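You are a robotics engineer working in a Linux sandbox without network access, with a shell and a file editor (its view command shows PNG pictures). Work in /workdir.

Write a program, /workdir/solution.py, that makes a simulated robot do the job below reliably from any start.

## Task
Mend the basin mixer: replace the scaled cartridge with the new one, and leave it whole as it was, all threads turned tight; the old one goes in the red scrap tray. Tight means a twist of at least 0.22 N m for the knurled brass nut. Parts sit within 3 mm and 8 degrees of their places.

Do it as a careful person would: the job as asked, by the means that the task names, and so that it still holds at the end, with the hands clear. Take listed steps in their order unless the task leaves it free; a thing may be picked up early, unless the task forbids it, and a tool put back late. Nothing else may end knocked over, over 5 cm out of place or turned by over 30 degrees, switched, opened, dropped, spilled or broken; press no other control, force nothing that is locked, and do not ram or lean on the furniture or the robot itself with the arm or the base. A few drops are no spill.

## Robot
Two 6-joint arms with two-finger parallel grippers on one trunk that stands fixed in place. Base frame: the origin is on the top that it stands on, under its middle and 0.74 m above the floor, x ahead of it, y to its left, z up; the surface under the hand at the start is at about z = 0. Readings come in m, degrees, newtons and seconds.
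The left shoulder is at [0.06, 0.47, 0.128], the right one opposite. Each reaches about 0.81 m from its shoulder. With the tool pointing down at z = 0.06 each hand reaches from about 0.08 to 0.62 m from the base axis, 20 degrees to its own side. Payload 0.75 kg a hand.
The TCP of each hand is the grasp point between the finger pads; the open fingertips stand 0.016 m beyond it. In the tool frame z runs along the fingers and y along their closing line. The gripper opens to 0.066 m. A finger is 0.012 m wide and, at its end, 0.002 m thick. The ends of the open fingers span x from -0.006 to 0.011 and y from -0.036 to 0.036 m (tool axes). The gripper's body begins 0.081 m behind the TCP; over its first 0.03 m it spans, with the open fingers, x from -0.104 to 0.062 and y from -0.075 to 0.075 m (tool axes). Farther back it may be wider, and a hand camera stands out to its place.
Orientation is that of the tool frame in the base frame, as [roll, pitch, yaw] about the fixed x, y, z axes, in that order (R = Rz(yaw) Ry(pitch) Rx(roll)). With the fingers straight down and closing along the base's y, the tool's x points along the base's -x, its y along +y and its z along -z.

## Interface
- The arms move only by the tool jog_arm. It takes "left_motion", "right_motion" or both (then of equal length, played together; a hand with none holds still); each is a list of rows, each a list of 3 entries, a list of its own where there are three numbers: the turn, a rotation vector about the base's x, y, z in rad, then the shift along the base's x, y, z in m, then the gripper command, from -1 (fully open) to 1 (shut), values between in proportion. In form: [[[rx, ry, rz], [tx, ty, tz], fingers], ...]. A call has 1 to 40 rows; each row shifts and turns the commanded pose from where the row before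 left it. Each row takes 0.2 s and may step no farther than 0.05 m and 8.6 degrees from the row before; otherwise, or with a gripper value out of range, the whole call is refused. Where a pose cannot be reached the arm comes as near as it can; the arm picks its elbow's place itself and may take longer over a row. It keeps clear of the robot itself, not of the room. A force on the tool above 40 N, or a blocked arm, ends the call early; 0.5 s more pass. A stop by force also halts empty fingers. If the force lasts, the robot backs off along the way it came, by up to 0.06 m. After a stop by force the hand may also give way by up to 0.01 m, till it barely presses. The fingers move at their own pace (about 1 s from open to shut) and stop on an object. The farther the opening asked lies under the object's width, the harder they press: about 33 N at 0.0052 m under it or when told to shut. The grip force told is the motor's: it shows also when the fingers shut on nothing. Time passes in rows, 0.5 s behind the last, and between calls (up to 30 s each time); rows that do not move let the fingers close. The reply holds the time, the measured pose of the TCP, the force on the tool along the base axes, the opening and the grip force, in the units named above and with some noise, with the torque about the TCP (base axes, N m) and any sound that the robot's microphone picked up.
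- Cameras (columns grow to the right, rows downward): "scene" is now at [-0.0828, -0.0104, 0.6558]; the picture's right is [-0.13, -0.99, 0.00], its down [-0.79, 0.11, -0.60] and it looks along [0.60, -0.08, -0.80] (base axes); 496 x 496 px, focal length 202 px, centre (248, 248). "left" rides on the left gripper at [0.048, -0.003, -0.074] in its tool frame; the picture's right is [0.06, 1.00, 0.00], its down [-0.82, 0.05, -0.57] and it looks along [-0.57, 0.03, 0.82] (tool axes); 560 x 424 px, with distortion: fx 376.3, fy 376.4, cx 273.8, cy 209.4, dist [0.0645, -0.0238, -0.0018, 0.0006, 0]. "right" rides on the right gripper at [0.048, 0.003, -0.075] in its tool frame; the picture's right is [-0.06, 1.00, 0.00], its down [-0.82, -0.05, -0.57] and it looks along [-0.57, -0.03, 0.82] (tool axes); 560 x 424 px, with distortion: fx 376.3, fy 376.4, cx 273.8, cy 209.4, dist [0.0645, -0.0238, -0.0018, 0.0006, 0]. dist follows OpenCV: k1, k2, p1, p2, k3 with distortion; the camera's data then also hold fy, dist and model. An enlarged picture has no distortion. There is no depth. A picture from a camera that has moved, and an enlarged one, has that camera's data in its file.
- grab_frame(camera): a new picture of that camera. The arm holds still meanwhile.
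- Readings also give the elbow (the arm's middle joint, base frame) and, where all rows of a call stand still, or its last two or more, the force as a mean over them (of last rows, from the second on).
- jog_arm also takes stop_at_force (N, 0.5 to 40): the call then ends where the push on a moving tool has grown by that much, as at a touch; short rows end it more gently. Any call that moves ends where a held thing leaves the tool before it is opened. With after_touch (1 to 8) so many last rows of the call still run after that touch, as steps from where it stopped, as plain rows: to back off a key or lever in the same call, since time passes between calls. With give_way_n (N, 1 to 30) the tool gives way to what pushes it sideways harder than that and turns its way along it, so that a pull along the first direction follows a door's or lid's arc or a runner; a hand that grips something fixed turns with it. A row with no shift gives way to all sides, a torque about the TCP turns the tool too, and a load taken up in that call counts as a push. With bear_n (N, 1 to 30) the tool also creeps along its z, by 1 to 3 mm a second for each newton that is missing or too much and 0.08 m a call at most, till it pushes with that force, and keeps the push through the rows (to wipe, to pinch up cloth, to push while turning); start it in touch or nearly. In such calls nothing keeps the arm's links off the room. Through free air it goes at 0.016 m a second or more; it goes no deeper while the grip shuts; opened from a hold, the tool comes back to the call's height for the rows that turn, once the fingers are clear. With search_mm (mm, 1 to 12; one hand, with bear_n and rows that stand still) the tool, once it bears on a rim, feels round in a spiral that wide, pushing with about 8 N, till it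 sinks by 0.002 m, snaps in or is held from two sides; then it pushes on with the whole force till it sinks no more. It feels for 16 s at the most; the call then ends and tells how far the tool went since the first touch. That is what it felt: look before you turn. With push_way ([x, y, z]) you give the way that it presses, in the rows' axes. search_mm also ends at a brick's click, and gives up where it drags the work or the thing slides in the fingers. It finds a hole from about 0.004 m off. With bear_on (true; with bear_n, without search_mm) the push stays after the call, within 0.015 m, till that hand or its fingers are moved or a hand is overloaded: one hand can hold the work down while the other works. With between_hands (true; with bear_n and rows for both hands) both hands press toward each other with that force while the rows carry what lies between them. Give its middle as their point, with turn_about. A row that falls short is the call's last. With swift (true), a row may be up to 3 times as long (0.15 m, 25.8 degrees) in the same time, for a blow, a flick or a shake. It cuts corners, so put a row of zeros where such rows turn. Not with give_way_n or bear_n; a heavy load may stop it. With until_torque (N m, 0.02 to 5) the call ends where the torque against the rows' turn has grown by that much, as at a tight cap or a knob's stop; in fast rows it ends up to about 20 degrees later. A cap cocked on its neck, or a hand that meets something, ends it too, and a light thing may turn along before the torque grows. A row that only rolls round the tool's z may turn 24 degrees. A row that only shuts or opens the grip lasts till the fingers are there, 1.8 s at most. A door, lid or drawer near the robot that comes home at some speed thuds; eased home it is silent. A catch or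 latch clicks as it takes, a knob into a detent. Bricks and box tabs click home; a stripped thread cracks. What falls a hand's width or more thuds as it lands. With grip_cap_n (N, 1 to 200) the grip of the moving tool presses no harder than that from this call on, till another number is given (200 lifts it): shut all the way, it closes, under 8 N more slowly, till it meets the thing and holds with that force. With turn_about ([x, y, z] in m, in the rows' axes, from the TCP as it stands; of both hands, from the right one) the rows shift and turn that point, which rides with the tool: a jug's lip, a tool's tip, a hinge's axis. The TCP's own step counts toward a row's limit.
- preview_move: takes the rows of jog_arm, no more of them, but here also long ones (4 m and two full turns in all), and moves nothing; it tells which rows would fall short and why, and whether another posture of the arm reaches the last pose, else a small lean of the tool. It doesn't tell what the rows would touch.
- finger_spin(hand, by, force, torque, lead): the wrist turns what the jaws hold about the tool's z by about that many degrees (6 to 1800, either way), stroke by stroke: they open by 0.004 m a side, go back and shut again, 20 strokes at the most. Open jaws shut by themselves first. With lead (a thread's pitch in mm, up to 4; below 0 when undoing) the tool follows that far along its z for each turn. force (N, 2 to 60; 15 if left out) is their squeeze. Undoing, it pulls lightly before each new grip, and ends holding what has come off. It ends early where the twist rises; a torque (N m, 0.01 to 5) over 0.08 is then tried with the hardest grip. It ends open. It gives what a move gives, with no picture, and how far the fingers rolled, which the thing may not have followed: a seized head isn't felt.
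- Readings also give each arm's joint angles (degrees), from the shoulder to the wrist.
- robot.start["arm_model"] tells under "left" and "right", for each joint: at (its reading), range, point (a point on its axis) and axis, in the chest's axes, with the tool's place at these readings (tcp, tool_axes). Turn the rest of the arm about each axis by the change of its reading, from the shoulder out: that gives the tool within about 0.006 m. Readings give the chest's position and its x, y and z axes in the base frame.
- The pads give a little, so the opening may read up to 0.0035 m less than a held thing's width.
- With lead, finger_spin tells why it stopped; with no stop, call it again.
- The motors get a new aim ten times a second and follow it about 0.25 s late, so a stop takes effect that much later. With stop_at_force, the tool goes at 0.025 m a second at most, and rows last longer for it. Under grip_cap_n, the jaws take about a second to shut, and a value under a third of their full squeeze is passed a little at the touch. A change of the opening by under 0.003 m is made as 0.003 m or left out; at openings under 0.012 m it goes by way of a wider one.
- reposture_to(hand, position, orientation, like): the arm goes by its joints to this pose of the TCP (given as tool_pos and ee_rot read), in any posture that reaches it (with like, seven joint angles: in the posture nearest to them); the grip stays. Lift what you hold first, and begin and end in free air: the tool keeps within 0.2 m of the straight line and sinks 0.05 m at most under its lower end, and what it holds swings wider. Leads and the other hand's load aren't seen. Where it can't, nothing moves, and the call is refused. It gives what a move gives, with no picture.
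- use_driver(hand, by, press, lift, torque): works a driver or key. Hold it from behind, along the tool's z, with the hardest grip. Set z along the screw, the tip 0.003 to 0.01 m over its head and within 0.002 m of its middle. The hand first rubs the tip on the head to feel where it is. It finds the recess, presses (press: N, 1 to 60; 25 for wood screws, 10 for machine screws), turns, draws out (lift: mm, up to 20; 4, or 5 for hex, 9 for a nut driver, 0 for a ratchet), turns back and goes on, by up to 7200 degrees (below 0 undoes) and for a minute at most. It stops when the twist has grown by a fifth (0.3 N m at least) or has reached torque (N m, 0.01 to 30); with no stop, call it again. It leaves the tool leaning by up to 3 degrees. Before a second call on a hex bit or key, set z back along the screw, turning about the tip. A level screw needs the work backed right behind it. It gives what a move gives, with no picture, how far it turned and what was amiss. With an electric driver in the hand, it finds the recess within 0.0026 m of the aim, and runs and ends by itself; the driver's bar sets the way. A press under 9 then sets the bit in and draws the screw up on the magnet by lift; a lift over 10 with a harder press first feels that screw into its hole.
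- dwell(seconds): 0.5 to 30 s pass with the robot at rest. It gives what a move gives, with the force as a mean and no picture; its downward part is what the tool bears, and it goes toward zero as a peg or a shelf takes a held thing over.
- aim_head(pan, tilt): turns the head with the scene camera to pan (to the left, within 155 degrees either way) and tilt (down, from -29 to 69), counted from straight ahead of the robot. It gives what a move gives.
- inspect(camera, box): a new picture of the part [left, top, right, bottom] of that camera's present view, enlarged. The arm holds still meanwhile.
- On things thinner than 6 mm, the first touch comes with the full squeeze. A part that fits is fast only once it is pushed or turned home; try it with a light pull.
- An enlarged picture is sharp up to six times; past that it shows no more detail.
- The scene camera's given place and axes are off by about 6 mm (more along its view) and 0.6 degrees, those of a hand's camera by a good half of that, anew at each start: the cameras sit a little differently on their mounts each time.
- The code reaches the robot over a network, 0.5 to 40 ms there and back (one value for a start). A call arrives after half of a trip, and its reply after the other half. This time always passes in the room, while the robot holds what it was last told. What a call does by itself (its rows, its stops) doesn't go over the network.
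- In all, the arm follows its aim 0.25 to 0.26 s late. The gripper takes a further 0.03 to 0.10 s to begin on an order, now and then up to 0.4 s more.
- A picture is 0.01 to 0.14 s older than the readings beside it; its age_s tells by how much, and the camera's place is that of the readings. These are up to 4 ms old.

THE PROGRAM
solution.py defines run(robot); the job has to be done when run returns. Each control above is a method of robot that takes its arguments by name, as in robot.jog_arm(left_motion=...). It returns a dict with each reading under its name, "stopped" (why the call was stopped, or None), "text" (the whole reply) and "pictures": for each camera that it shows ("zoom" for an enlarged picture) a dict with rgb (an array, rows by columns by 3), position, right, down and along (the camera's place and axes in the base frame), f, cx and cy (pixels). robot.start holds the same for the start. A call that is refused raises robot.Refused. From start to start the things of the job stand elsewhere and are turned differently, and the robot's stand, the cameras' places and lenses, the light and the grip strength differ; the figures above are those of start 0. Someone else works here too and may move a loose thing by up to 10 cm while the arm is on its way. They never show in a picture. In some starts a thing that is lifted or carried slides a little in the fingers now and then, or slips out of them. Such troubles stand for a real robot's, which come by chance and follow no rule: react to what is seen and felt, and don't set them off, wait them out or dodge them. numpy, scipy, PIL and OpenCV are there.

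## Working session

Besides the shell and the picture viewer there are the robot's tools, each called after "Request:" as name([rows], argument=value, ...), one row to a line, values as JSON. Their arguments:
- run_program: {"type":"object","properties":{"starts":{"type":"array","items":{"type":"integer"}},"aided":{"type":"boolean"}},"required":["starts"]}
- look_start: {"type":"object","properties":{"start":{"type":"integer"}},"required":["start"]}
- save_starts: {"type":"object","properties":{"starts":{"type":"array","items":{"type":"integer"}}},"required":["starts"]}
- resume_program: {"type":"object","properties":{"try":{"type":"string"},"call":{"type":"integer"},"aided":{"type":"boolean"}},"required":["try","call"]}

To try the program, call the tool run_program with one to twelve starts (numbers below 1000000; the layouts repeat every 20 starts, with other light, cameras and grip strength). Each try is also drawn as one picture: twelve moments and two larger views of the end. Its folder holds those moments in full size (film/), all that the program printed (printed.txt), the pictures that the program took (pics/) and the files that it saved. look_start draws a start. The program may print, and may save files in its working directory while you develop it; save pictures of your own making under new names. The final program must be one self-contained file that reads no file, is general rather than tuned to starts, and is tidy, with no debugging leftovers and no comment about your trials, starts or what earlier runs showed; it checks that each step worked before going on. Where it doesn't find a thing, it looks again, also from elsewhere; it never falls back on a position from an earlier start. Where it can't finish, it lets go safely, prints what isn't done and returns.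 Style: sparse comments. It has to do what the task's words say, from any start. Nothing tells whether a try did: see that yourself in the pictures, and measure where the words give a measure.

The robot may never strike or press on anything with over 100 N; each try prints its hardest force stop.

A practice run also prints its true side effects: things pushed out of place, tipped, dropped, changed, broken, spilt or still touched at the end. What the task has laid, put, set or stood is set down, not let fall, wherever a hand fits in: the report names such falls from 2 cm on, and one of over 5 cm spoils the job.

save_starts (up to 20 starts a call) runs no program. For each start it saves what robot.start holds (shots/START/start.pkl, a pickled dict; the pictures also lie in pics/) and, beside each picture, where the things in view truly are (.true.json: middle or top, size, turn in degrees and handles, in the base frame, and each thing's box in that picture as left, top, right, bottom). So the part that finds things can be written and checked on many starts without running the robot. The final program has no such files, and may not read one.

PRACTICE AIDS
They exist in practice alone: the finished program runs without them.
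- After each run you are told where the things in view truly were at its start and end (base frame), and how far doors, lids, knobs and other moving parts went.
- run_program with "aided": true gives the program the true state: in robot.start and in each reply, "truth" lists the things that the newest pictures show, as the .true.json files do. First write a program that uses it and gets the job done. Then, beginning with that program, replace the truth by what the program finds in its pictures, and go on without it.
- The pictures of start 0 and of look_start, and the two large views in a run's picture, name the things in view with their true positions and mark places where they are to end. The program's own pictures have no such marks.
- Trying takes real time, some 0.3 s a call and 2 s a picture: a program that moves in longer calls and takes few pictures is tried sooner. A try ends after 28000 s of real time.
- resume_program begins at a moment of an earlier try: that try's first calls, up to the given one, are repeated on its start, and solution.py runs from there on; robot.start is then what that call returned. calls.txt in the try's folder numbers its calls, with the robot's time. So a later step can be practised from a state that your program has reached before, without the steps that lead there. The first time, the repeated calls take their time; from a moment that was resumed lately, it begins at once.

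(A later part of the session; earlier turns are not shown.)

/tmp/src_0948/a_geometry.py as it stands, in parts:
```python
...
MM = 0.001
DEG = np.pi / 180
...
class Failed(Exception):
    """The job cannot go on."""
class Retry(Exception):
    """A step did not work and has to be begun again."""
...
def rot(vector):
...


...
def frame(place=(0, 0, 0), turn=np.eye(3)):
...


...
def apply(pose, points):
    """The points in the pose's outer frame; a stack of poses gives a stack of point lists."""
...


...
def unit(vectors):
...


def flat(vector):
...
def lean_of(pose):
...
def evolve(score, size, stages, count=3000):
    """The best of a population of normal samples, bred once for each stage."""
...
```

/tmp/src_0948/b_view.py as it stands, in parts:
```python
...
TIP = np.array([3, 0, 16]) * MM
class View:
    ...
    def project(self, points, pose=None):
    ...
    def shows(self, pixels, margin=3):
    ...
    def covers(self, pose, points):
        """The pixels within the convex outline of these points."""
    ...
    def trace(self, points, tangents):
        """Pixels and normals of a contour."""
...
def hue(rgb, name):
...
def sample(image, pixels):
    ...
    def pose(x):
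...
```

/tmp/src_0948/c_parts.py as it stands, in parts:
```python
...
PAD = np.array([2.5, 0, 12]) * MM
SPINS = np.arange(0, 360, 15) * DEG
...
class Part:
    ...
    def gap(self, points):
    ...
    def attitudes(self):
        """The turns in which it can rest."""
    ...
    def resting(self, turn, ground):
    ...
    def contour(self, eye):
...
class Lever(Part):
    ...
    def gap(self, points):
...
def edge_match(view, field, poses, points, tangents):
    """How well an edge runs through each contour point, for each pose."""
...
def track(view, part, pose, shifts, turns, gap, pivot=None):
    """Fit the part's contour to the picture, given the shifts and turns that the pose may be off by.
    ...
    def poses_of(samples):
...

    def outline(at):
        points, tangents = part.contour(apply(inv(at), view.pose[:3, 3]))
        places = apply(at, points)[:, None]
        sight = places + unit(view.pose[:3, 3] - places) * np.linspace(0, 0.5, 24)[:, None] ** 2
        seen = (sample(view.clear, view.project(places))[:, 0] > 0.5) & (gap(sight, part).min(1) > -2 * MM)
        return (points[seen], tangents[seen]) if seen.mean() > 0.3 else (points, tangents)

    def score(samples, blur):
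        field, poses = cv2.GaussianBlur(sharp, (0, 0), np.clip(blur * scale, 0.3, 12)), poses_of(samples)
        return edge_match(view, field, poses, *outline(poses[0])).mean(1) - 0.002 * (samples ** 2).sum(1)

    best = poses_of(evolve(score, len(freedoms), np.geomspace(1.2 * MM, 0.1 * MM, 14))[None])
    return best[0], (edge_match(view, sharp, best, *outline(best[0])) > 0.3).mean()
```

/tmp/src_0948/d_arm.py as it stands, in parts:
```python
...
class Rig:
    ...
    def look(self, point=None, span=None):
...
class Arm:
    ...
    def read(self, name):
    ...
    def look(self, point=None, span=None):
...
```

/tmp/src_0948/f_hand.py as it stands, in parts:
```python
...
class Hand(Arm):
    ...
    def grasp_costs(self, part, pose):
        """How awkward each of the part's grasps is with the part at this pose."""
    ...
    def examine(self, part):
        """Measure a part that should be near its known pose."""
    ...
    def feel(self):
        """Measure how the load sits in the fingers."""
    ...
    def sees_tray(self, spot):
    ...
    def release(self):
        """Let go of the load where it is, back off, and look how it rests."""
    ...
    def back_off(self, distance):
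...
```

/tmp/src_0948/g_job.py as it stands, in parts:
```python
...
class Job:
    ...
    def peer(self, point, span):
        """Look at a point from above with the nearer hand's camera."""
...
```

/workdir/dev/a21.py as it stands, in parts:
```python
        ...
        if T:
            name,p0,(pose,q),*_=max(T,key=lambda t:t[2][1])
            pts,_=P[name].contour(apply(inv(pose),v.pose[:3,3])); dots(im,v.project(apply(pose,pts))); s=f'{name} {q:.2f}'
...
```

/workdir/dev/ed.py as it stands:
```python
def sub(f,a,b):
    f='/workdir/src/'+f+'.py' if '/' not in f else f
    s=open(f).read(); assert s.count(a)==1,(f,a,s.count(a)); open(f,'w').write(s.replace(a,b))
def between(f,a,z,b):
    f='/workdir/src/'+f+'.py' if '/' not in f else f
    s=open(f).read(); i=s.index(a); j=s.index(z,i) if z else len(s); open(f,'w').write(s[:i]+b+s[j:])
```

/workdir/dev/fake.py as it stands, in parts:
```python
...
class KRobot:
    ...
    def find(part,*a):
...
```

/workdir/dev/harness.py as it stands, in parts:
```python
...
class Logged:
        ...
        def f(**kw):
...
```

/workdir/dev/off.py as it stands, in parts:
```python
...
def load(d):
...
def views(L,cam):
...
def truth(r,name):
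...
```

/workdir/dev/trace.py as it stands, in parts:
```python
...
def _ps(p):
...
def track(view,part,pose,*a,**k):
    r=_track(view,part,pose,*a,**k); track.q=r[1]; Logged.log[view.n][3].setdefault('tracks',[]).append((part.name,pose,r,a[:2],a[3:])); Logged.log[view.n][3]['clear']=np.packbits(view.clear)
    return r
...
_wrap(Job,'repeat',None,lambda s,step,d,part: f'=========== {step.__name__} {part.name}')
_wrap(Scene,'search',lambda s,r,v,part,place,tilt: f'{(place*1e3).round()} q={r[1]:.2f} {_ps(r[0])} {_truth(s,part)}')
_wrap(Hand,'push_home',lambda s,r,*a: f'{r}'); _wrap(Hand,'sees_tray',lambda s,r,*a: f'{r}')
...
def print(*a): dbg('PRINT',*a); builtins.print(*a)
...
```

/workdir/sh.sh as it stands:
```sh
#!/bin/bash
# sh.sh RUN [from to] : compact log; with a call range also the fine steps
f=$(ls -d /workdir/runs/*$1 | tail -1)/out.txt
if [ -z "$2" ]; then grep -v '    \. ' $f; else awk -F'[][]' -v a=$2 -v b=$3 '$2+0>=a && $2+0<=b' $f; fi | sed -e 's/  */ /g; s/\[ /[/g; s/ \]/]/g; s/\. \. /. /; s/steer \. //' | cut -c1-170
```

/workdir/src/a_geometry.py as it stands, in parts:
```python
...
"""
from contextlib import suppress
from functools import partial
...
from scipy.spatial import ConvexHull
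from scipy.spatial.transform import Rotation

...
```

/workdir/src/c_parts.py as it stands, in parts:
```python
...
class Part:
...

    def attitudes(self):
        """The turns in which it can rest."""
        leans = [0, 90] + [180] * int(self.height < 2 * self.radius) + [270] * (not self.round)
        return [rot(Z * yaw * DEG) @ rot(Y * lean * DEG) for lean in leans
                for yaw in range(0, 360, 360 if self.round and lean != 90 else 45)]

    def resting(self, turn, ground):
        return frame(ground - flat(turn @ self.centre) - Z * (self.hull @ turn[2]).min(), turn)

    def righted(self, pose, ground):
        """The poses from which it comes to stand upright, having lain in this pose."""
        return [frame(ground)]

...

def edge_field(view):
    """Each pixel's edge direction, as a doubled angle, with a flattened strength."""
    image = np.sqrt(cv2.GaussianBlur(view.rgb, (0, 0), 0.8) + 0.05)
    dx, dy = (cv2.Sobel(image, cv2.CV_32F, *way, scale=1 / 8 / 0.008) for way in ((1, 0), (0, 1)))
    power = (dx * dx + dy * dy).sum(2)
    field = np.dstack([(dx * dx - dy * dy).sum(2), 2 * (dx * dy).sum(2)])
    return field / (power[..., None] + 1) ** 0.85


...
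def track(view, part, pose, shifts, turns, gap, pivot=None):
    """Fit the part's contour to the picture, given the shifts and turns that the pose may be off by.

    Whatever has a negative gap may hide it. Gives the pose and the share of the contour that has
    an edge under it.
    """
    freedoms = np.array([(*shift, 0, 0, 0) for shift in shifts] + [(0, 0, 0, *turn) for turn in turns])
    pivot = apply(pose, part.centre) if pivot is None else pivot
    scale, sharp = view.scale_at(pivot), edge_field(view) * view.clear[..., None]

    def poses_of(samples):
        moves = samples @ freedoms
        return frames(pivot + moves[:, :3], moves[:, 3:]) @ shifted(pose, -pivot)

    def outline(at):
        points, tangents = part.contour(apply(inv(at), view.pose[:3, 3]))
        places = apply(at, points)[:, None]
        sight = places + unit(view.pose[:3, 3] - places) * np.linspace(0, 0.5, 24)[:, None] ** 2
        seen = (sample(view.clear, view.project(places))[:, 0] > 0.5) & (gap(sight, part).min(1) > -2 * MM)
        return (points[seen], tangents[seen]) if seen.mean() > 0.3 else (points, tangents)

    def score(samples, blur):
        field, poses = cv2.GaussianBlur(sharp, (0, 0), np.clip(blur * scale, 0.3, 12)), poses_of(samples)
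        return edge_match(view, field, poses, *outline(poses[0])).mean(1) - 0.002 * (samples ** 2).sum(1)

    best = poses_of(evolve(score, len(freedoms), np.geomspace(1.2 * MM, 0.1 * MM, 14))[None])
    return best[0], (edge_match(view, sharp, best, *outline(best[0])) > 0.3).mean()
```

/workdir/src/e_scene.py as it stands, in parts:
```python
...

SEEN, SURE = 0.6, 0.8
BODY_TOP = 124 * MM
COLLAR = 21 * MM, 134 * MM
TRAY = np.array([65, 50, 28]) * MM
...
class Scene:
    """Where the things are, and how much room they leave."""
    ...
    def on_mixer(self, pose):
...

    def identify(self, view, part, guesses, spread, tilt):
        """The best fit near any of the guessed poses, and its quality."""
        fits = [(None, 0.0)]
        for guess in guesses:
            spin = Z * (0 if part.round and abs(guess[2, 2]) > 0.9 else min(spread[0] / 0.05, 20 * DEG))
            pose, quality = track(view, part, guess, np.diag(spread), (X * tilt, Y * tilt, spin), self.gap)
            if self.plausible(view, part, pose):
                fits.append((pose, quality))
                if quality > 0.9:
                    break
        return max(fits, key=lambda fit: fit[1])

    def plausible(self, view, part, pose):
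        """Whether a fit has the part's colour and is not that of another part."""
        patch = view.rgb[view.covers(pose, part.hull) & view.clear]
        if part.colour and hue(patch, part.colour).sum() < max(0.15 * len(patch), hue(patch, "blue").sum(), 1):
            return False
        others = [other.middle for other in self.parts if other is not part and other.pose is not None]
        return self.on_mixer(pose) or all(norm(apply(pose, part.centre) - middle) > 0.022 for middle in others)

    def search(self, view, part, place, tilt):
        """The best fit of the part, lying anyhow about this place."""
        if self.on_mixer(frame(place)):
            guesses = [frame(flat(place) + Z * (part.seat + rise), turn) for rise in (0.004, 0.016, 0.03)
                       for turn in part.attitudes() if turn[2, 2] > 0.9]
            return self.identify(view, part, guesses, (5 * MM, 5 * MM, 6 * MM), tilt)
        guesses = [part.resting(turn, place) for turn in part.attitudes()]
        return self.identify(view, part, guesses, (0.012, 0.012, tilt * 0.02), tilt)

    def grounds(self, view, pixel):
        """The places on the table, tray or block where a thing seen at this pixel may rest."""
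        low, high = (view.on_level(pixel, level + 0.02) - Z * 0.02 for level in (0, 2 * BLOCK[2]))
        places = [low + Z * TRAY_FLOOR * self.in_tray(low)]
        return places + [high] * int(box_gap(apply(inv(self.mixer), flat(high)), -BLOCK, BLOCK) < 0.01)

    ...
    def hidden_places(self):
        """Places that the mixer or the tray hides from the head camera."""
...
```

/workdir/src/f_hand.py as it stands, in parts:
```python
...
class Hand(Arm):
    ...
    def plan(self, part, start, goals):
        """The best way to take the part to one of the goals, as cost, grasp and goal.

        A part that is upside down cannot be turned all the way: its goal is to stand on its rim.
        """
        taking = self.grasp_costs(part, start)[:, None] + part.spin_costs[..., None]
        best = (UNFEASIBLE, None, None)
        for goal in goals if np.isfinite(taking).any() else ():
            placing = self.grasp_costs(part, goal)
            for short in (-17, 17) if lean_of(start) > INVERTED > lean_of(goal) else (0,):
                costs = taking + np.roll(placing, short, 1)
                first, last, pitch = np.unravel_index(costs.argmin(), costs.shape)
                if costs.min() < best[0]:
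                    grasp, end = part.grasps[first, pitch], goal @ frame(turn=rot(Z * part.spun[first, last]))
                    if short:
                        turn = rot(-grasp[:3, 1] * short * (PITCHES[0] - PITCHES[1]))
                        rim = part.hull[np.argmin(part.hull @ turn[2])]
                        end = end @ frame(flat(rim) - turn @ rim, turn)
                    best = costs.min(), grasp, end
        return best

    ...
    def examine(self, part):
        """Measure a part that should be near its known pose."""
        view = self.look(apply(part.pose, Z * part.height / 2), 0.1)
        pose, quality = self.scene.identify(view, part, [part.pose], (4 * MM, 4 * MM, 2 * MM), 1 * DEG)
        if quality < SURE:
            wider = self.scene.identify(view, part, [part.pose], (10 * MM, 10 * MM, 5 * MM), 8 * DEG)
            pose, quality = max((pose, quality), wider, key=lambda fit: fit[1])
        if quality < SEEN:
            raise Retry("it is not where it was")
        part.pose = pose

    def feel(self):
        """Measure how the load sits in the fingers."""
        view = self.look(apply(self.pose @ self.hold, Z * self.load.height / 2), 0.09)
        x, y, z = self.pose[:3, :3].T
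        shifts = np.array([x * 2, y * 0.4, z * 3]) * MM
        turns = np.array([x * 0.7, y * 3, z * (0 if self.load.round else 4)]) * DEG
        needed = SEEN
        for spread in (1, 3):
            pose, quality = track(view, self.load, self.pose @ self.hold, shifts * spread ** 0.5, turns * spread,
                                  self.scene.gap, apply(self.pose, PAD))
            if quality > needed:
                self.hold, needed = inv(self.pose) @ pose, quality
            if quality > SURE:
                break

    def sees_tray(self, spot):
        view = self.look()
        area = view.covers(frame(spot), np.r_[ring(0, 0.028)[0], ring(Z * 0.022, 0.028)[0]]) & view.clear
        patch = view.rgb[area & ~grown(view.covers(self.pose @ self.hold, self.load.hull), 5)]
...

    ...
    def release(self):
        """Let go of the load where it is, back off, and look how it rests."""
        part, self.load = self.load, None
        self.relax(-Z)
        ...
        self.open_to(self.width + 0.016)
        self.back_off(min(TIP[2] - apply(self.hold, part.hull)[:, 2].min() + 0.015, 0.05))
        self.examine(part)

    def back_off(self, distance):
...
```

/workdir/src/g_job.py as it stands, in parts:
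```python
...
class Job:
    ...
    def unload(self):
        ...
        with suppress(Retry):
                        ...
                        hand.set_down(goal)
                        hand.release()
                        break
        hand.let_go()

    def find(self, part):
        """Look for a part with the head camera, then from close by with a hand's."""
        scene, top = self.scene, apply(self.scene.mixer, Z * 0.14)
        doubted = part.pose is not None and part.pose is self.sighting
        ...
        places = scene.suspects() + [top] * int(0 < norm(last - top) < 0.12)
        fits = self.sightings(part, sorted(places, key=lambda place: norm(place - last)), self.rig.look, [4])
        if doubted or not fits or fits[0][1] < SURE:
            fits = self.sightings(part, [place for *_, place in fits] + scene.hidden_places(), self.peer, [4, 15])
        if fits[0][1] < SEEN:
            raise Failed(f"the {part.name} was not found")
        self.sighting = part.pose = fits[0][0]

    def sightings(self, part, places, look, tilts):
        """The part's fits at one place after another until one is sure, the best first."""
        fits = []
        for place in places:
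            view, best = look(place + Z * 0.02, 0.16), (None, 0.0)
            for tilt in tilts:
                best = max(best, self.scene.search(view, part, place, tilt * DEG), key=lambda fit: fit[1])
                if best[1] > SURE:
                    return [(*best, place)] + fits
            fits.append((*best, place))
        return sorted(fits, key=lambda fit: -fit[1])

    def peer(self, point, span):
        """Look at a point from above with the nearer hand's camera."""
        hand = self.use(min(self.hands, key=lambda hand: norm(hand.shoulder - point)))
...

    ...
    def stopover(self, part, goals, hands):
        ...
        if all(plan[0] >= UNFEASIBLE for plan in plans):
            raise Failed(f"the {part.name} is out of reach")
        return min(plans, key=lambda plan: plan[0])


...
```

```bash
cd /workdir && ./sh.sh 025_start205 236 241 | cut -c1-140; ./sh.sh 025_start205 | grep -m3 examine | cut -c1-140;  ./sh.sh 025_start211 229 233 | cut -c1-140; python3 dev/a21.py 4 470 025_start200:288 025_start202:275 025_start208:283 025_start205:239,288 025_start211:233,280,287
```

```text
[236] STAGE flip lever
[236] stopover 32.3 [110.4 293. 86.5] lean 85.0 yaw 13.7 cpu 4.0
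[236] > reach_for right lever at [189.5 221.2 27.3] lean 179.9 yaw -179.7 pitch 130 q=[81. 62. 53. -15. 16. 17.]
[237] travel F=[-0.3 -5.7 1.3] Tz=0.07 w=54.0 pad=[181.8 185.4 41.1] tilt=49.8 
[239] examine q=0.65 [206.1 221. 49.5] lean 164.7 yaw -169.9 TRUE c=[192.1 324.5 14.] foot=0.0 tilt=0 yaw=-94.0 
[239] ! reach_for Retry it has moved
[239] STAGE failed it has moved
[239] relax F=[-0.8 -5. 1.3] Tz=0.07 w=54.0 pad=[181.7 185.6 41.2] tilt=49.8 
[241] back_off F=[0.9 6.8 -2.2] Tz=-0.07 w=66.1 pad=[176. 159.9 48.3] tilt=48.6 
[241] let_go F=[0.9 6.8 -2.2] Tz=-0.07 w=66.1 pad=[176. 159.9 48.3] tilt=48.6 
[241] STAGE flip cover
[241] stopover 26.2 [266.2 333.7 24.8] lean 85.0 yaw 80.0 cpu 3.7
[55] examine q=0.95 [305.5 107.4 153.] lean 0.2 yaw 1.3 TRUE c=[304.6 141.6 167.] foot=0.153 tilt=0 yaw=-90.0 
[97] examine q=0.94 [189.5 221.2 0.3] lean 0.1 yaw 0.3 TRUE c=[188.4 256.4 14.] foot=0.0 tilt=0 yaw=-90.0 
[100] examine q=0.96 [305.9 107.3 123.7] lean 1.3 yaw 1.1 TRUE c=[305.3 107.6 138.] foot=0.124 tilt=0 yaw=-90.0 
[229] STAGE flip lever
[229] stopover 31.0 [104.3 39.6 86.5] lean 85.0 yaw 73.7 cpu 4.5
[229] > reach_for right lever at [189.7 250.6 26.4] lean 179.9 yaw -179.7 pitch 125 q=[81. 67. 45. -20. 14. 23.]
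[231] travel F=[0.4 -6.1 1.6] Tz=0.11 w=54.0 pad=[182.5 212.9 32.5] tilt=54.4 
[233] examine q=0.85 [223. 269.8 42.6] lean 177.4 yaw -139.6 TRUE c=[188.9 285.2 14.] foot=0.0 tilt=0 yaw=-87.0 cpu 1.1
[233] ! reach_for Retry it has moved
[233] STAGE failed it has moved
```

View /tmp/m.png

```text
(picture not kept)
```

```bash
cd /workdir && cp src/c_parts.py /tmp/c_old.py && cat > /tmp/e.py <<'E'
exec(open('/workdir/dev/ed.py').read())
between('c_parts','    def outline(at):',None,'''    def outline(at):
        points, tangents = part.contour(apply(inv(at), view.pose[:3, 3]))
        places = apply(at, points)[:, None]
        pixels = view.project(places)
        sight = places + unit(view.pose[:3, 3] - places) * np.linspace(0, 0.5, 24)[:, None] ** 2
        seen = (sample(view.clear, pixels)[:, 0] > 0.5) & (gap(sight, part).min(1) > -2 * MM)
        lengths = 2.3 * MM / np.exp(-(cdist(pixels[:, 0], pixels[:, 0]) / (1.3 * MM * scale)) ** 2).sum(1)
        return points, tangents, lengths * seen, max(lengths @ seen, 0.4 * lengths.sum())

    def score(samples, blur):
        field, poses = cv2.GaussianBlur(sharp, (0, 0), np.clip(blur * scale, 0.3, 12)), poses_of(samples)
        points, tangents, lengths, whole = outline(poses[0])
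        return edge_match(view, field, poses, points, tangents) @ lengths / whole - 0.002 * (samples ** 2).sum(1)

    best = poses_of(evolve(score, len(freedoms), np.geomspace(1.2 * MM, 0.1 * MM, 14))[None])
    points, tangents, lengths, whole = outline(best[0])
    track.info = edge_match(view, sharp, best, points, tangents)[0], lengths, whole
    return best[0], (edge_match(view, sharp, best, points, tangents)[0] > 0.3) @ lengths / whole

''')
sub('a_geometry','from scipy.spatial.transform','from scipy.spatial.distance import cdist\nfrom scipy.spatial.transform')
sub('/workdir/dev/trace.py',"Logged.log[view.n][3]['clear']=np.packbits(view.clear)","Logged.log[view.n][3]['clear']=np.packbits(view.clear); sc=a[2].__self__; Logged.log[view.n][3]['world']=({q.name:q.pose for q in sc.parts},sc.mixer,sc.tray,sc.shoulders)")
E
python3 /tmp/e.py; cat >> dev/off.py <<'E'
import re
NAMES={'lever':'mixer lever','cover':'chrome cover','nut':'knurled brass nut','old cartridge':'scaled cartridge','new cartridge':'new cartridge'}
def run_mixer(d):
    m=re.search(r'survey mixer \[\s*(\S+)\s+(\S+)\s+\S+\s*\] lean \S+ yaw (\S+)',open(d+'/out.txt').read())
    return frame((float(m[1])/1e3,float(m[2])/1e3,0),rot(Z*float(m[3])*DEG))
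def unclear(v):
    if 'clear' in v.reply: v.clear=np.unpackbits(v.reply['clear'])[:v.clear.size].reshape(v.clear.shape)>0
    return v
def true_centre(L,mixer,t): return apply(mixer,np.array(t['centre'])-flat(truth(L[0][3],'chrome cover')['centre']))
def box_centre(part,pose): return apply(pose,(part.hull.min(0)+part.hull.max(0))/2)
E
cat > dev/a25.py <<'E'
# regression of logged narrow tracks with the present tracker
exec(open('/workdir/dev/off.py').read())
from multiprocessing import Pool
cv2.setNumThreads(1)
def one(d):
    L=load(d); sc=Scene(None); sc.mixer=run_mixer(d); P={p.name:p for p in sc.parts}; out=[]
    for v in [v for c in('left','right') for v in views(L,c) if 'tracks' in v.reply]:
        unclear(v); name,p0,(pose,q),a,b=v.reply['tracks'][0]
        t=time.process_time(); r=track(v,P[name],p0,*a,sc.gap,*b)
        out.append((d[-3:],v.n,name,'feel' if b else 'exam',sc.on_mixer(pose),q,r[1],norm(apply(r[0],P[name].centre)-apply(pose,P[name].centre))*1e3,time.process_time()-t))
    return out
R=sum(Pool(2).map(one,[d for a in sys.argv[1:] for d in sorted(glob.glob(f'/workdir/runs/{a}*'))]),[])
for key in sorted({r[2:5] for r in R}):
    A=np.array([r[5:] for r in R if r[2:5]==key and r[5]>.6]); print(key,len(A),'old',np.percentile(A[:,0],[0,50]).round(2),'new',np.percentile(A[:,1],[0,10,50]).round(2),'d',np.percentile(A[:,2],[50,100]).round(1),'t',A[:,3].mean().round(2))
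print([(r[0],r[1],round(r[5],2),round(float(r[6]),2),round(float(r[7]),1)) for r in R if r[5]>.6 and(r[6]<.78 or r[7]>1.2)])
E
export OMP_NUM_THREADS=1; time python3 dev/a25.py 023 020_start12[2378] 020_start131 | sed 's/np.float64//g; s/np.//g'
```

```text
('cover', 'exam', False_) 15 old [0.86 0.93] new [0.89 0.89 0.93] d [0.1 0.6] t 0.34
('cover', 'exam', True_) 15 old [0.89 0.95] new [0.79 0.85 0.91] d [0.1 0.5] t 0.34
('cover', 'feel', False_) 8 old [0.91 0.93] new [0.93 0.93 0.94] d [0.1 0.1] t 0.35
('cover', 'feel', True_) 14 old [0.91 0.93] new [0.89 0.91 0.94] d [0.1 0.1] t 0.35
('lever', 'exam', False_) 14 old [0.93 0.96] new [0.93 0.94 0.96] d [0.1 0.2] t 0.46
('lever', 'exam', True_) 17 old [0.94 0.97] new [0.94 0.95 0.97] d [0.2 1. ] t 0.48
('lever', 'feel', False_) 7 old [0.8  0.91] new [0.83 0.84 0.91] d [0.2 1.7] t 0.46
('lever', 'feel', True_) 7 old [0.94 0.97] new [0.93 0.94 0.97] d [0.1 0.8] t 0.46
('new cartridge', 'exam', False_) 18 old [0.93 0.95] new [0.88 0.91 0.93] d [0.1 0.3] t 0.46
('new cartridge', 'exam', True_) 7 old [0.91 0.92] new [0.88 0.89 0.9 ] d [0.1 0.3] t 0.43
('new cartridge', 'feel', False_) 4 old [0.93 0.93] new [0.88 0.88 0.89] d [0.1 0.2] t 0.44
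('new cartridge', 'feel', True_) 7 old [0.93 0.94] new [0.9  0.9  0.91] d [0.1 0.1] t 0.42
('nut', 'exam', False_) 15 old [0.98 1.  ] new [0.98 0.99 1.  ] d [0.1 0.1] t 0.38
('nut', 'exam', True_) 31 old [0.99 1.  ] new [0.83 0.84 0.88] d [0.1 0.3] t 0.36
('nut', 'feel', False_) 8 old [0.98 0.99] new [0.99 0.99 0.99] d [0.1 0.2] t 0.38
('nut', 'feel', True_) 14 old [0.97 0.99] new [0.96 0.97 0.99] d [0.1 0.2] t 0.38
('old cartridge', 'exam', False_) 61 old [0.89 0.93] new [0.87 0.89 0.92] d [0.2 0.6] t 0.44
('old cartridge', 'exam', True_) 8 old [0.87 0.91] new [0.82 0.85 0.89] d [0.5 1.3] t 0.45
('old cartridge', 'feel', False_) 33 old [0.85 0.9 ] new [0.77 0.83 0.86] d [0.1 0.5] t 0.42
[('181', 247, (0.85), 0.77, 0.1), ('187', 77, (0.93), 0.91, 1.7), ('128', 217, (0.87), 0.82, 1.3)]
real	1m17.818s
user	2m5.982s
sys	0m5.942s
```

```bash
cd /workdir && cat > /tmp/e.py <<'E'
exec(open('/workdir/dev/ed.py').read())
between('c_parts','        leans = [0, 90] + [180]','    def resting','''        ends = [np.eye(3), rot(Y * np.pi)][:1 + (self.height < 2 * self.radius)]
        return ends + [rot(Z * yaw) @ rot(Y * 90 * DEG) for yaw in SPINS[::3]]

''')
sub('c_parts','''    def righted(self, pose, ground):
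        lean =''','''    def attitudes(self):
        leans = np.array([-6 * X, 180 * Y, 90 * Y, -90 * Y, 90 * X]) * DEG
        return [rot(Z * yaw) @ rot(lean) for lean in leans for yaw in SPINS[::3]]

    def righted(self, pose, ground):
        lean =''')
E
python3 /tmp/e.py; cat > dev/a26.py <<'E'
# all-attitude fits on the dataset views -> dev/fits.pkl
exec(open('/workdir/dev/off.py').read())
from multiprocessing import Pool
cv2.setNumThreads(1)
EXTRA={'022_start161':[148,242,245,249],'022_start165':[131,179,309,312,322],'022_start174':[145,198,288,387,557],'025_start200':[288,344],'025_start202':[275],'025_start208':[283],'025_start205':[288],'025_start211':[233,280]}
def one(d):
    L=load(d); sc=Scene(None); sc.mixer=run_mixer(d); P={p.name:p for p in sc.parts}; out=[]; rng=np.random.default_rng(1)
    for v in [v for c in('left','right','scene') for v in views(L,c)]:
        if 'sample' in v.reply: name=v.reply['sample'][1]; sc.tray=v.reply['sample'][4]
        elif v.n in EXTRA.get(d.split('/')[-1],[]): name=v.reply['tracks'][0][0]
        else: continue
        unclear(v); cases=[]
        if name=='old cartridge':
            cases=[(n,apply(sc.mixer,p),None) for n,p in (('cover',(.04,rng.uniform(-.05,.05),.036)),('cover',(.08,rng.uniform(-.05,.05),0)),('nut',(rng.uniform(-.04,.04),-.05,.036)),('old cartridge',(-.04,rng.uniform(-.05,.05),.036)),('cover',(0,.1,0)))]
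            if v.pose[2,3]>.5: cases.append(('lever',apply(sc.mixer,(.04,.12,0)),None))
        else:
            t=truth(v.reply,NAMES[name])
            if t is None: continue
            c=true_centre(L,sc.mixer,t)
            if c[2]>.09: cases=[(name,v.reply['tracks'][0][1][:3,3],None)]
            elif v.shows(v.project(c),30): cases=[(name,flat(c+rng.normal(size=3)*.005),(c,t['tilt']))]
        for name,place,tr in cases:
            part=P[name]; F=[]
            for turn in part.attitudes():
                g=part.resting(turn,place); tilt=(4 if tr else 8)*DEG
                spin=Z*(0 if part.round and abs(g[2,2])>.9 else .24)
                pose,q=track(v,part,g,np.diag((.012,.012,tilt*.02)),(X*tilt,Y*tilt,spin),sc.gap)
                patch=v.rgb[v.covers(pose,part.hull)&v.clear]
                good=tr is not None and norm(box_centre(part,pose)-tr[0])<.008 and abs(lean_of(pose)/DEG-tr[1])<12
                F.append(dict(g=g,pose=pose,q=q,info=track.info,good=good,gap=sc.gap(apply(pose,part.hull)).min(),warm=hue(patch,'warm').mean() if len(patch) else 0,ok=sc.plausible(v,part,pose)))
            out.append(dict(run=d.split('/')[-1],n=v.n,name=name,head=v.pose[2,3]>.5,true=tr,fits=F))
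    return out
R=sum(Pool(2).map(one,sorted(glob.glob('/workdir/runs/02[25]_*')),1),[])
pickle.dump(R,open('/workdir/dev/fits.pkl','wb')); print(len(R))
E
export OMP_NUM_THREADS=1; time python3 dev/a26.py
```

```text
Still running in the background as job /tmp/bash_jobs.1000/6c1c4480059d (pid 6999).
```

```bash
cd /workdir && cat /tmp/bash_jobs.1000/6c1c4480059d/stdout; cat > dev/a27.py <<'E'
exec(open('/workdir/dev/off.py').read())
R=pickle.load(open('/workdir/dev/fits.pkl','rb'))
def d(f): 
    if f is None: return '-'
    m,l,w=f['info']; return f"{f['q']:.2f}/{m@l/w:.2f}/{w*1e3:.0f}/{lean_of(f['pose'])/DEG:.0f}"
for head in(True,False):
  for name in NAMES:
    print('\n##',name,'head' if head else 'hand')
    for r in R:
        if r['name']!=name or r['head']!=head or not r['true']: continue
        G=max([f for f in r['fits'] if f['good']],key=lambda f:f['q'],default=None); B=max([f for f in r['fits'] if not f['good'] and f['ok']],key=lambda f:f['q'],default=None)
        if G is None or G['q']<.84 or B and B['q']>.72: print(r['run'][-3:],r['n'],'t',r['true'][1],d(G),'|',d(B),end='; ')
        else: print('.',end='')
print('\nneg')
for r in R:
    if not r['true']:
        B=max([f for f in r['fits'] if f['ok']],key=lambda f:f['q'],default=None)
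        if B and B['q']>.66: print(r['run'][-3:],r['n'],r['name'][:3],d(B),f"{B['gap']*1e3:.0f} {B['warm']:.1f}",end='; ')
E
python3 dev/a27.py
```

```text
222

## lever head
161 148 t 178 0.89/1.58/381/177 | 0.80/1.03/196/100; .165 131 t 178 0.94/1.50/364/177 | 0.75/0.99/200/96; 174 145 t 90 0.86/1.07/402/87 | 0.75/1.01/213/73; 174 198 t 0 0.93/1.43/457/4 | 0.81/0.92/204/106; 200 237 t 0 0.93/1.53/490/2 | 0.82/1.18/431/179; 200 398 t 178 0.91/1.61/432/177 | 0.76/1.09/497/3; 202 225 t 0 0.93/1.48/498/2 | 0.84/1.19/435/177; 202 403 t 90 0.91/1.41/414/91 | 0.82/0.90/248/108; 205 232 t 0 0.94/1.48/500/1 | 0.87/1.25/437/177; 205 348 t 0 0.92/1.53/495/1 | 0.82/1.10/442/174; 208 236 t 0 0.94/1.77/486/3 | 0.77/1.30/437/178; 211 225 t 0 0.91/1.44/497/2 | 0.85/1.23/442/172; 211 306 t 0 0.90/1.42/497/3 | 0.84/1.22/443/172; 216 233 t 0 0.94/1.45/506/0 | 0.82/1.33/431/173; 216 352 t 178 0.96/1.91/338/178 | 0.76/0.78/263/90; 
## cover head
174 288 t 90 0.86/1.28/327/91 | 0.72/0.79/247/105; 174 387 t 180 0.88/1.49/443/179 | 0.81/1.24/375/3; 200 238 t 0 0.95/1.67/373/1 | 0.78/1.07/448/178; 202 226 t 0 0.97/1.79/377/0 | 0.79/1.16/426/174; .205 233 t 0 0.93/1.68/383/1 | 0.81/1.09/456/106; .208 237 t 0 0.95/1.81/369/1 | 0.75/1.05/436/176; 211 226 t 0 0.94/1.73/386/0 | 0.80/1.05/448/178; .216 234 t 0 0.97/1.72/374/1 | 0.77/1.05/446/176; 216 353 t 90 0.92/1.42/324/91 | 0.74/0.86/449/164; 
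## nut head
174 557 t 180 0.99/1.83/475/178 | 0.97/1.75/259/14; 200 239 t 0 1.00/1.93/343/0 | 0.75/1.10/481/176; 202 227 t 0 1.00/1.94/339/1 | 0.84/1.33/378/166; 202 405 t 90 0.91/1.59/327/90 | 0.72/0.79/307/17; 205 234 t 0 1.00/1.93/342/1 | 0.88/1.36/389/163; 205 350 t 180 0.99/1.85/479/178 | 0.99/1.78/265/13; 208 238 t 0 1.00/2.01/363/1 | 0.84/1.33/463/176; 211 227 t 0 1.00/1.99/346/1 | 0.89/1.41/389/161; 211 308 t 0 1.00/2.04/342/0 | 0.87/1.42/350/162; 216 235 t 0 1.00/1.97/339/1 | 0.74/1.20/395/168; 216 354 t 0 1.00/1.98/365/1 | 0.81/1.27/472/177; 
## old cartridge head

## new cartridge head
...........
## lever hand
161 242 t 90 0.94/1.50/230/91 | 0.82/1.06/127/86; 161 249 t 90 0.77/1.03/299/90 | 0.73/0.67/223/98; .200 225 t 0 0.92/1.44/444/4 | 0.72/1.16/394/175; 200 386 t 178 0.97/1.65/319/178 | 0.82/1.21/124/164; 202 213 t 0 0.91/1.54/380/7 | 0.73/1.09/194/80; 202 391 t 90 0.88/1.25/288/91 | 0.94/1.30/142/163; ...211 213 t 0 0.92/1.43/421/3 | 0.75/1.05/283/165; 211 294 t 0 0.92/1.45/428/2 | 0.72/1.03/301/162; 211 233 t 0 - | 0.71/0.83/204/9; 216 221 t 0 0.92/1.43/416/2 | 0.76/1.05/389/179; 216 340 t 178 0.96/1.71/415/173 | 0.73/1.13/496/3; 
## cover hand
165 309 t 0 0.50/0.61/271/11 | 0.65/1.23/196/104; 200 228 t 0 0.96/1.65/347/0 | 0.81/1.00/439/174; ......208 227 t 0 0.94/1.70/346/0 | 0.74/0.91/440/178; ......
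## nut hand
200 231 t 0 1.00/1.86/338/0 | 0.74/1.09/388/163; ...205 342 t 180 0.99/1.86/480/178 | 0.99/1.68/265/10; ....216 346 t 0 1.00/1.97/346/1 | 0.90/1.33/434/162; 
## old cartridge hand

## new cartridge hand

neg
200 234 cov 0.78/1.00/92/79 0 0.9; 200 234 cov 0.96/1.13/98/65 -19 0.6; 200 234 nut 0.73/0.99/72/92 9 0.6; 200 234 old 0.83/1.12/135/63 -23 0.6; 200 395 cov 0.70/1.06/151/88 9 0.2; 200 395 cov 0.73/1.15/79/115 -21 0.6; 200 395 nut 0.82/1.05/154/99 -0 1.0; 200 395 old 0.87/1.15/138/63 -23 0.6; 200 240 cov 0.71/0.76/97/84 1 0.8; 200 240 cov 0.75/0.88/98/85 -0 0.8; 200 240 nut 0.82/1.09/132/25 -21 0.7; 200 240 old 0.67/0.84/217/85 -24 0.9; 200 401 cov 0.83/1.16/191/93 -3 1.0; 200 401 cov 0.74/0.91/98/84 -3 0.9; 200 401 nut 0.90/1.18/194/164 -18 0.6; 200 401 old 0.82/1.01/155/61 -27 0.5; 200 401 cov 0.74/0.86/116/126 -5 0.0; 202 222 cov 0.80/0.97/81/90 -6 0.9; 202 222 cov 0.92/1.15/95/68 -20 0.7; 202 222 old 0.82/1.11/144/60 -24 0.6; 202 400 cov 0.92/1.41/82/112 -15 0.6; 202 400 cov 0.93/1.13/93/68 -20 0.7; 202 400 nut 0.85/1.03/69/93 -7 0.7; 202 400 old 0.86/1.19/118/59 -22 0.6; 202 228 cov 0.90/1.08/188/90 -8 1.0; 202 228 cov 0.83/1.07/98/86 -1 0.9; 202 228 nut 0.81/1.11/187/163 -17 0.6; 202 228 old 0.68/0.76/213/89 -22 0.8; 202 228 cov 0.79/0.76/120/124 -3 0.0; 202 406 cov 0.87/1.07/187/90 -9 1.0; 202 406 cov 0.82/1.08/100/88 -3 0.9; 202 406 nut 0.88/1.25/146/119 -1 1.0; 202 406 old 0.69/0.76/213/89 -22 0.8; 202 406 cov 0.76/0.81/121/125 -1 0.0; 202 406 lev 0.75/1.48/72/110 -4 0.0; 205 229 cov 0.97/1.23/95/65 -18 0.6; 205 229 old 0.87/1.18/138/62 -23 0.6; 205 345 cov 1.00/1.31/89/66 -18 0.6; 205 345 old 0.88/1.16/126/65 -24 0.6; 205 235 cov 0.90/1.13/189/87 -8 1.0; 205 235 cov 0.80/0.91/93/82 -2 0.9; 205 235 nut 0.95/1.37/157/16 -17 0.6; 205 235 old 0.84/0.85/225/87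 -28 0.8; 205 235 cov 0.84/0.87/139/62 -0 0.0; 205 351 cov 0.94/1.16/188/86 -8 1.0; 205 351 cov 0.78/0.93/98/84 -3 0.9; 205 351 nut 0.90/1.26/155/118 3 1.0; 205 351 old 0.83/0.84/246/86 -23 0.8; 205 351 cov 0.83/1.08/86/59 -3 0.0; 205 351 lev 0.72/0.92/119/60 -14 0.0; 208 233 cov 0.79/1.09/94/106 1 0.9; 208 233 cov 0.96/1.24/102/72 -18 0.9; 208 233 nut 0.74/0.90/114/93 -1 1.0; 208 233 old 0.84/1.06/155/59 -24 0.6; 208 389 cov 0.77/0.98/87/77 0 0.9; 208 389 cov 0.97/1.26/98/72 -18 0.9; 208 389 nut 0.69/0.98/51/90 -2 0.9; 208 389 old 0.82/1.05/151/59 -23 0.6; 208 239 cov 0.80/1.10/439/113 3 0.0; 208 239 nut 0.67/1.00/138/98 2 1.0; 208 239 old 0.76/0.86/245/82 -26 0.9; 208 239 cov 0.95/1.10/76/115 -6 0.0; 208 239 lev 0.73/0.80/117/112 -21 0.1; 208 395 nut 0.92/1.18/153/157 -22 0.7; 208 395 old 0.81/0.87/232/82 -27 0.9; 208 395 cov 0.91/1.03/76/115 -4 0.0; 211 222 cov 0.94/1.13/92/65 -19 0.6; 211 222 old 0.85/1.09/136/65 -25 0.6; 211 303 cov 0.97/1.05/102/69 -16 0.5; 211 303 cov 0.94/1.10/109/65 -19 0.5; 211 303 nut 0.87/1.09/148/97 -2 1.0; 211 303 old 0.68/0.73/173/17 -24 0.7; 211 228 nut 0.87/1.21/124/29 -25 0.6; 211 228 old 0.86/1.17/136/62 -25 0.5; 211 228 cov 0.70/0.78/127/121 -6 0.0; 211 309 cov 0.73/0.86/93/82 -2 0.8; 211 309 cov 0.69/0.96/99/86 -4 0.9; 211 309 nut 0.81/1.20/140/119 1 1.0; 211 309 old 0.80/0.83/259/83 -20 0.9; 211 309 cov 0.77/0.89/103/68 0 0.0; 216 230 cov 0.97/1.26/93/67 -19 0.7; 216 230 nut 0.71/0.87/113/93 -1 1.0; 216 230 old 0.76/0.85/148/75 -25 0.6; 216 349 cov 0.90/1.40/83/112 -10 0.6; 216 349 cov 0.95/1.21/94/67 -19 0.7; 216 349 old 0.83/1.08/130/63 -25 0.6; 216 236 cov 0.87/1.03/231/95 -3 1.0; 216 236 cov 0.79/1.05/98/88 -7 0.8; 216 236 nut 0.89/1.14/136/21 -16 0.7; 216 236 old 0.71/0.86/209/91 -23 0.8; 216 236 cov 0.88/1.29/82/62 -1 0.0; 216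 236 lev 0.74/1.27/105/63 -2 0.0; 216 355 cov 0.90/1.15/190/90 -1 1.0; 216 355 cov 0.77/1.07/98/88 -5 0.8; 216 355 nut 0.88/1.30/137/117 0 1.0; 216 355 old 0.68/0.84/209/91 -23 0.8; 216 355 cov 0.84/1.24/82/61 -2 0.0; 216 355 lev 0.86/1.28/137/94 -1 0.0; 
```

```bash
cd /workdir && cat > /tmp/e.py <<'E'
exec(open('/workdir/dev/ed.py').read())
sub('a_geometry','from contextlib','from collections import namedtuple\nfrom contextlib')
sub('c_parts','''def edge_field(view):''','''# Quality is the share of the contour that has an edge under it, evidence the length of edge explained.
Fit = namedtuple("Fit", "pose quality evidence", defaults=(None, 0.0, -1.0))


def best_fit(fits):
    return max(fits, key=lambda fit: fit.evidence, default=Fit())


def edge_field(view):''')
sub('c_parts','''    Whatever has a negative gap may hide it. Gives the pose and the share of the contour that has
    an edge under it.
''','''    Whatever has a negative gap may hide it.
''')
between('c_parts','    track.info =',None,'''    match = edge_match(view, sharp, best, points, tangents)[0]
    return Fit(best[0], (match > 0.3) @ lengths / whole, match @ lengths - 0.7 * whole)

''')
between('e_scene','    def identify(','    def grounds(','''    def identify(self, view, part, guesses, spread, tilt):
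        """The best fit near any of the guessed poses."""
        fits = []
        for guess in guesses:
            spin = Z * (0 if part.round and abs(guess[2, 2]) > 0.9 else min(spread[0] / 0.05 + tilt, 20 * DEG))
            fits.append(track(view, part, guess, np.diag(spread), (X * tilt, Y * tilt, spin), self.gap))
        return best_fit(fit for fit in fits if fit.quality > SEEN and self.plausible(view, part, fit.pose))

    def plausible(self, view, part, pose):
        """Whether a fit has the part's colour, and rests on something without being sunk in it."""
        patch = view.rgb[view.covers(pose, part.hull) & view.clear]
        if part.colour and hue(patch, part.colour).sum() < max(0.15 * len(patch), hue(patch, "blue").sum(), 1):
            return False
        if self.on_mixer(pose):
            return pose[2, 3] > part.seat - 5 * MM
        others = [other.middle for other in self.parts if other is not part and other.pose is not None]
        return (abs(self.gap(apply(pose, part.hull), part).min()) < 7 * MM
                and all(norm(apply(pose, part.centre) - middle) > 0.022 for middle in others))

    def search(self, view, part, place, tilt):
        """The best fit of the part, lying anyhow about this place."""
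        if self.on_mixer(frame(place)):
            turns = [rot(Z * yaw) @ self.mixer[:3, :3] for yaw in SPINS[:1 if part.round else None:3]]
            guesses = [frame(flat(place) + Z * (part.seat + rise), turn) for rise in (0, 0.013, 0.028) for turn in turns]
            return self.identify(view, part, guesses, (tilt * 0.025, tilt * 0.025, 5 * MM), tilt)
        guesses = [part.resting(turn, place) for turn in part.attitudes()]
        return self.identify(view, part, guesses, (0.012, 0.012, tilt * 0.02), tilt)

''')
sub('e_scene','SEEN, SURE = 0.6, 0.8\n','SEEN, SURE = 0.6, 0.8\nHINT, PROOF = 0.06, 0.13\n')
between('f_hand','        pose, quality = self.scene.identify(view, part, [part.pose], (4','    def feel(','''        fit = self.scene.identify(view, part, [part.pose], (4 * MM, 4 * MM, 2 * MM), 1 * DEG)
        if fit.quality < SURE:
            fit = best_fit([fit, self.scene.identify(view, part, [part.pose], (10 * MM, 10 * MM, 5 * MM), 8 * DEG)])
        if fit.pose is None:
            raise Retry("it is not where it was")
        part.pose = fit.pose

''')
between('f_hand','        needed = SEEN\n','    def sees_tray(','''        fit = Fit()
        for spread in (1, 3):
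            if fit.quality < SURE:
                fit = best_fit([fit, track(view, self.load, self.pose @ self.hold, shifts * spread ** 0.5,
                                           turns * spread, self.scene.gap, apply(self.pose, PAD))])
        if fit.quality > SEEN:
            self.hold = inv(self.pose) @ fit.pose

''')
between('g_job','        fits = self.sightings(part, sorted(places','    def peer(','''        fits = self.sightings(part, sorted(places, key=lambda place: norm(place - last)), self.rig.look, [4])
        if doubted or not fits or fits[0][0].evidence < PROOF or scene.on_mixer(fits[0][0].pose):
            places = [place for _, place in fits] + scene.hidden_places()
            fits = self.sightings(part, places, self.peer, [4, 15])
        if fits[0][0].evidence < HINT:
            raise Failed(f"the {part.name} was not found")
        self.sighting = part.pose = fits[0][0].pose

    def sightings(self, part, places, look, tilts):
        """The part's fit at one place after another until one is sure, with the places, the best first."""
        fits = []
        for place in places:
            view, fit = look(place + Z * 0.02, 0.16), Fit()
            for tilt in tilts:
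                fit = best_fit([fit, self.scene.search(view, part, place, tilt * DEG)])
                if fit.quality > SURE and fit.evidence > PROOF:
                    return [(fit, place)] + fits
            fits.append((fit, place))
        return sorted(fits, key=lambda pair: -pair[0].evidence)

''')
sub('f_hand','''        self.back_off(min(TIP[2] - apply(self.hold, part.hull)[:, 2].min() + 0.015, 0.05))
        self.examine(part)
''','''        self.back_off(min(TIP[2] - apply(self.hold, part.hull)[:, 2].min() + 0.015, 0.05))
''')
sub('f_hand','"""Let go of the load where it is, back off, and look how it rests."""','"""Let go of the load where it is, and back off."""')
sub('g_job','''                        hand.release()
''','''                        hand.release()
''')
sub('g_job','''        hand.release()

    def take''','''        hand.release()
        if inverted:
            self.find(part)
        else:
            hand.examine(part)

    def take''')
sub('g_job','raise Failed(f"the {part.name} is out of reach")','raise Retry("it is out of reach")')
sub('f_hand','''        taking = self.grasp_costs(part, start)[:, None] + part.spin_costs[..., None]
''','''        grazing = lean_of(start @ part.grasps @ self.mount) < 110 * DEG
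        taking = (self.grasp_costs(part, start) + 12 * grazing)[:, None] + part.spin_costs[..., None]
''')
sub('/workdir/dev/trace.py',"q={r[1]:.2f} {_ps(r[0])}","q={r[1]:.2f} E={r[2]:.2f} {_ps(r[0])}")
sub('/workdir/dev/trace.py',"(part.name,pose,r,a[:2],a[3:])","(part.name,pose,tuple(r[:2]),a[:2],a[3:],r[2])")
sub('/workdir/dev/a25.py',"name,p0,(pose,q),a,b=","name,p0,(pose,q),a,b,*_=")
sub('/workdir/dev/a21.py',"key=lambda t:t[2][1]","key=lambda t:t[5] if len(t)>5 else t[2][1]")
E
python3 /tmp/e.py; grep -n "track\|examine\|identify\|search" dev/fake.py dev/fake2.py | head; cat > dev/a28.py <<'E'
# Scene.search on dataset views and on logged searches
exec(open('/workdir/dev/off.py').read())
from multiprocessing import Pool
cv2.setNumThreads(1)
def one(d):
    L=load(d); sc=Scene(None); sc.mixer=run_mixer(d); P={p.name:p for p in sc.parts}; out=[]; txt=open(d+'/out.txt').read()
    S={int(m[1]):np.array(m[2].split(),float)/1e3 for m in re.finditer(r'\[(\d+)\] search \[([^\]]*)\]',txt)}
    T=[(int(m[1]),frame((float(m[2])/1e3,float(m[3])/1e3,0),rot(Z*float(m[4])*DEG))) for m in re.finditer(r'\[(\d+)\] tray \[\s*(\S+)\s+(\S+)\s+\S+\s*\] lean \S+ yaw (\S+)',txt)]
    seen=set()
    for v in [v for c in('left','right','scene') for v in views(L,c) if v.n in S]:
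        unclear(v); name=v.reply['tracks'][0][0]; part=P[name]; sc.tray=[t for n,t in T if n<=v.n][-1]
        key=(name,tuple((S[v.n]*20).round()),v.pose[2,3]>.5)
        if key in seen or sum(k[0]==name for k in seen)>2 and 'cart' in name: continue
        seen.add(key)
        f=sc.search(v,part,S[v.n],4*DEG); t=truth(v.reply,NAMES[name]); c=t and true_centre(L,sc.mixer,t)
        there=t is not None and norm((c-S[v.n])[:2])<.045
        good=there and f.pose is not None and norm(box_centre(part,f.pose)-c)<.006 and abs(lean_of(f.pose)/DEG-t['tilt'])<12
        out.append((name[:3],'good' if good else 'MISS' if there else 'neg',f.evidence,f.quality,d[-3:],v.n))
    return out
R=sum(Pool(2).map(one,[d for a in sys.argv[1:] for d in sorted(glob.glob(f'/workdir/runs/{a}*'))],1),[])
for key in sorted({r[:2] for r in R}):
    A=sorted(r[2:] for r in R if r[:2]==key); A=A if key[1]=='good' else A[::-1]; print(key,len(A),*[f'{e:.2f}/{q:.2f}@{d}:{n}' for e,q,d,n in A[:6]])
E
export OMP_NUM_THREADS=1; time python3 dev/a28.py 020 022 023 025
```

```text
dev/fake.py:38:Hand.sees_tray=lambda *a:True; Hand.examine=_ex; Hand.feel=lambda s:None
('cov', 'MISS') 1 0.11/0.67@165:309
('cov', 'good') 3 0.05/0.65@165:306 0.19/0.86@174:288 0.35/0.87@174:387
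('cov', 'neg') 1 -1.00/0.00@165:312
('lev', 'good') 7 0.10/0.77@161:249 0.15/0.86@174:145 0.29/0.94@165:131 0.31/0.79@165:245 0.33/0.89@161:148 0.33/0.93@174:198
('lev', 'neg') 1 -1.00/0.00@161:246
('new', 'MISS') 1 0.10/0.79@130:49
('new', 'good') 24 0.30/0.96@194:302 0.30/0.92@194:52 0.30/0.96@202:52 0.30/0.97@121:49 0.31/0.99@205:52 0.31/0.96@124:49
('nut', 'good') 2 0.27/0.86@127:198 0.54/0.99@174:557
('old', 'good') 26 0.27/0.88@121:558 0.28/0.93@127:420 0.28/0.90@128:276 0.28/0.93@121:846 0.29/0.95@130:404 0.29/0.94@124:382
('old', 'neg') 2 -1.00/0.00@130:457 -1.00/0.00@130:291
real	3m39.882s
user	6m56.089s
sys	0m14.857s
```

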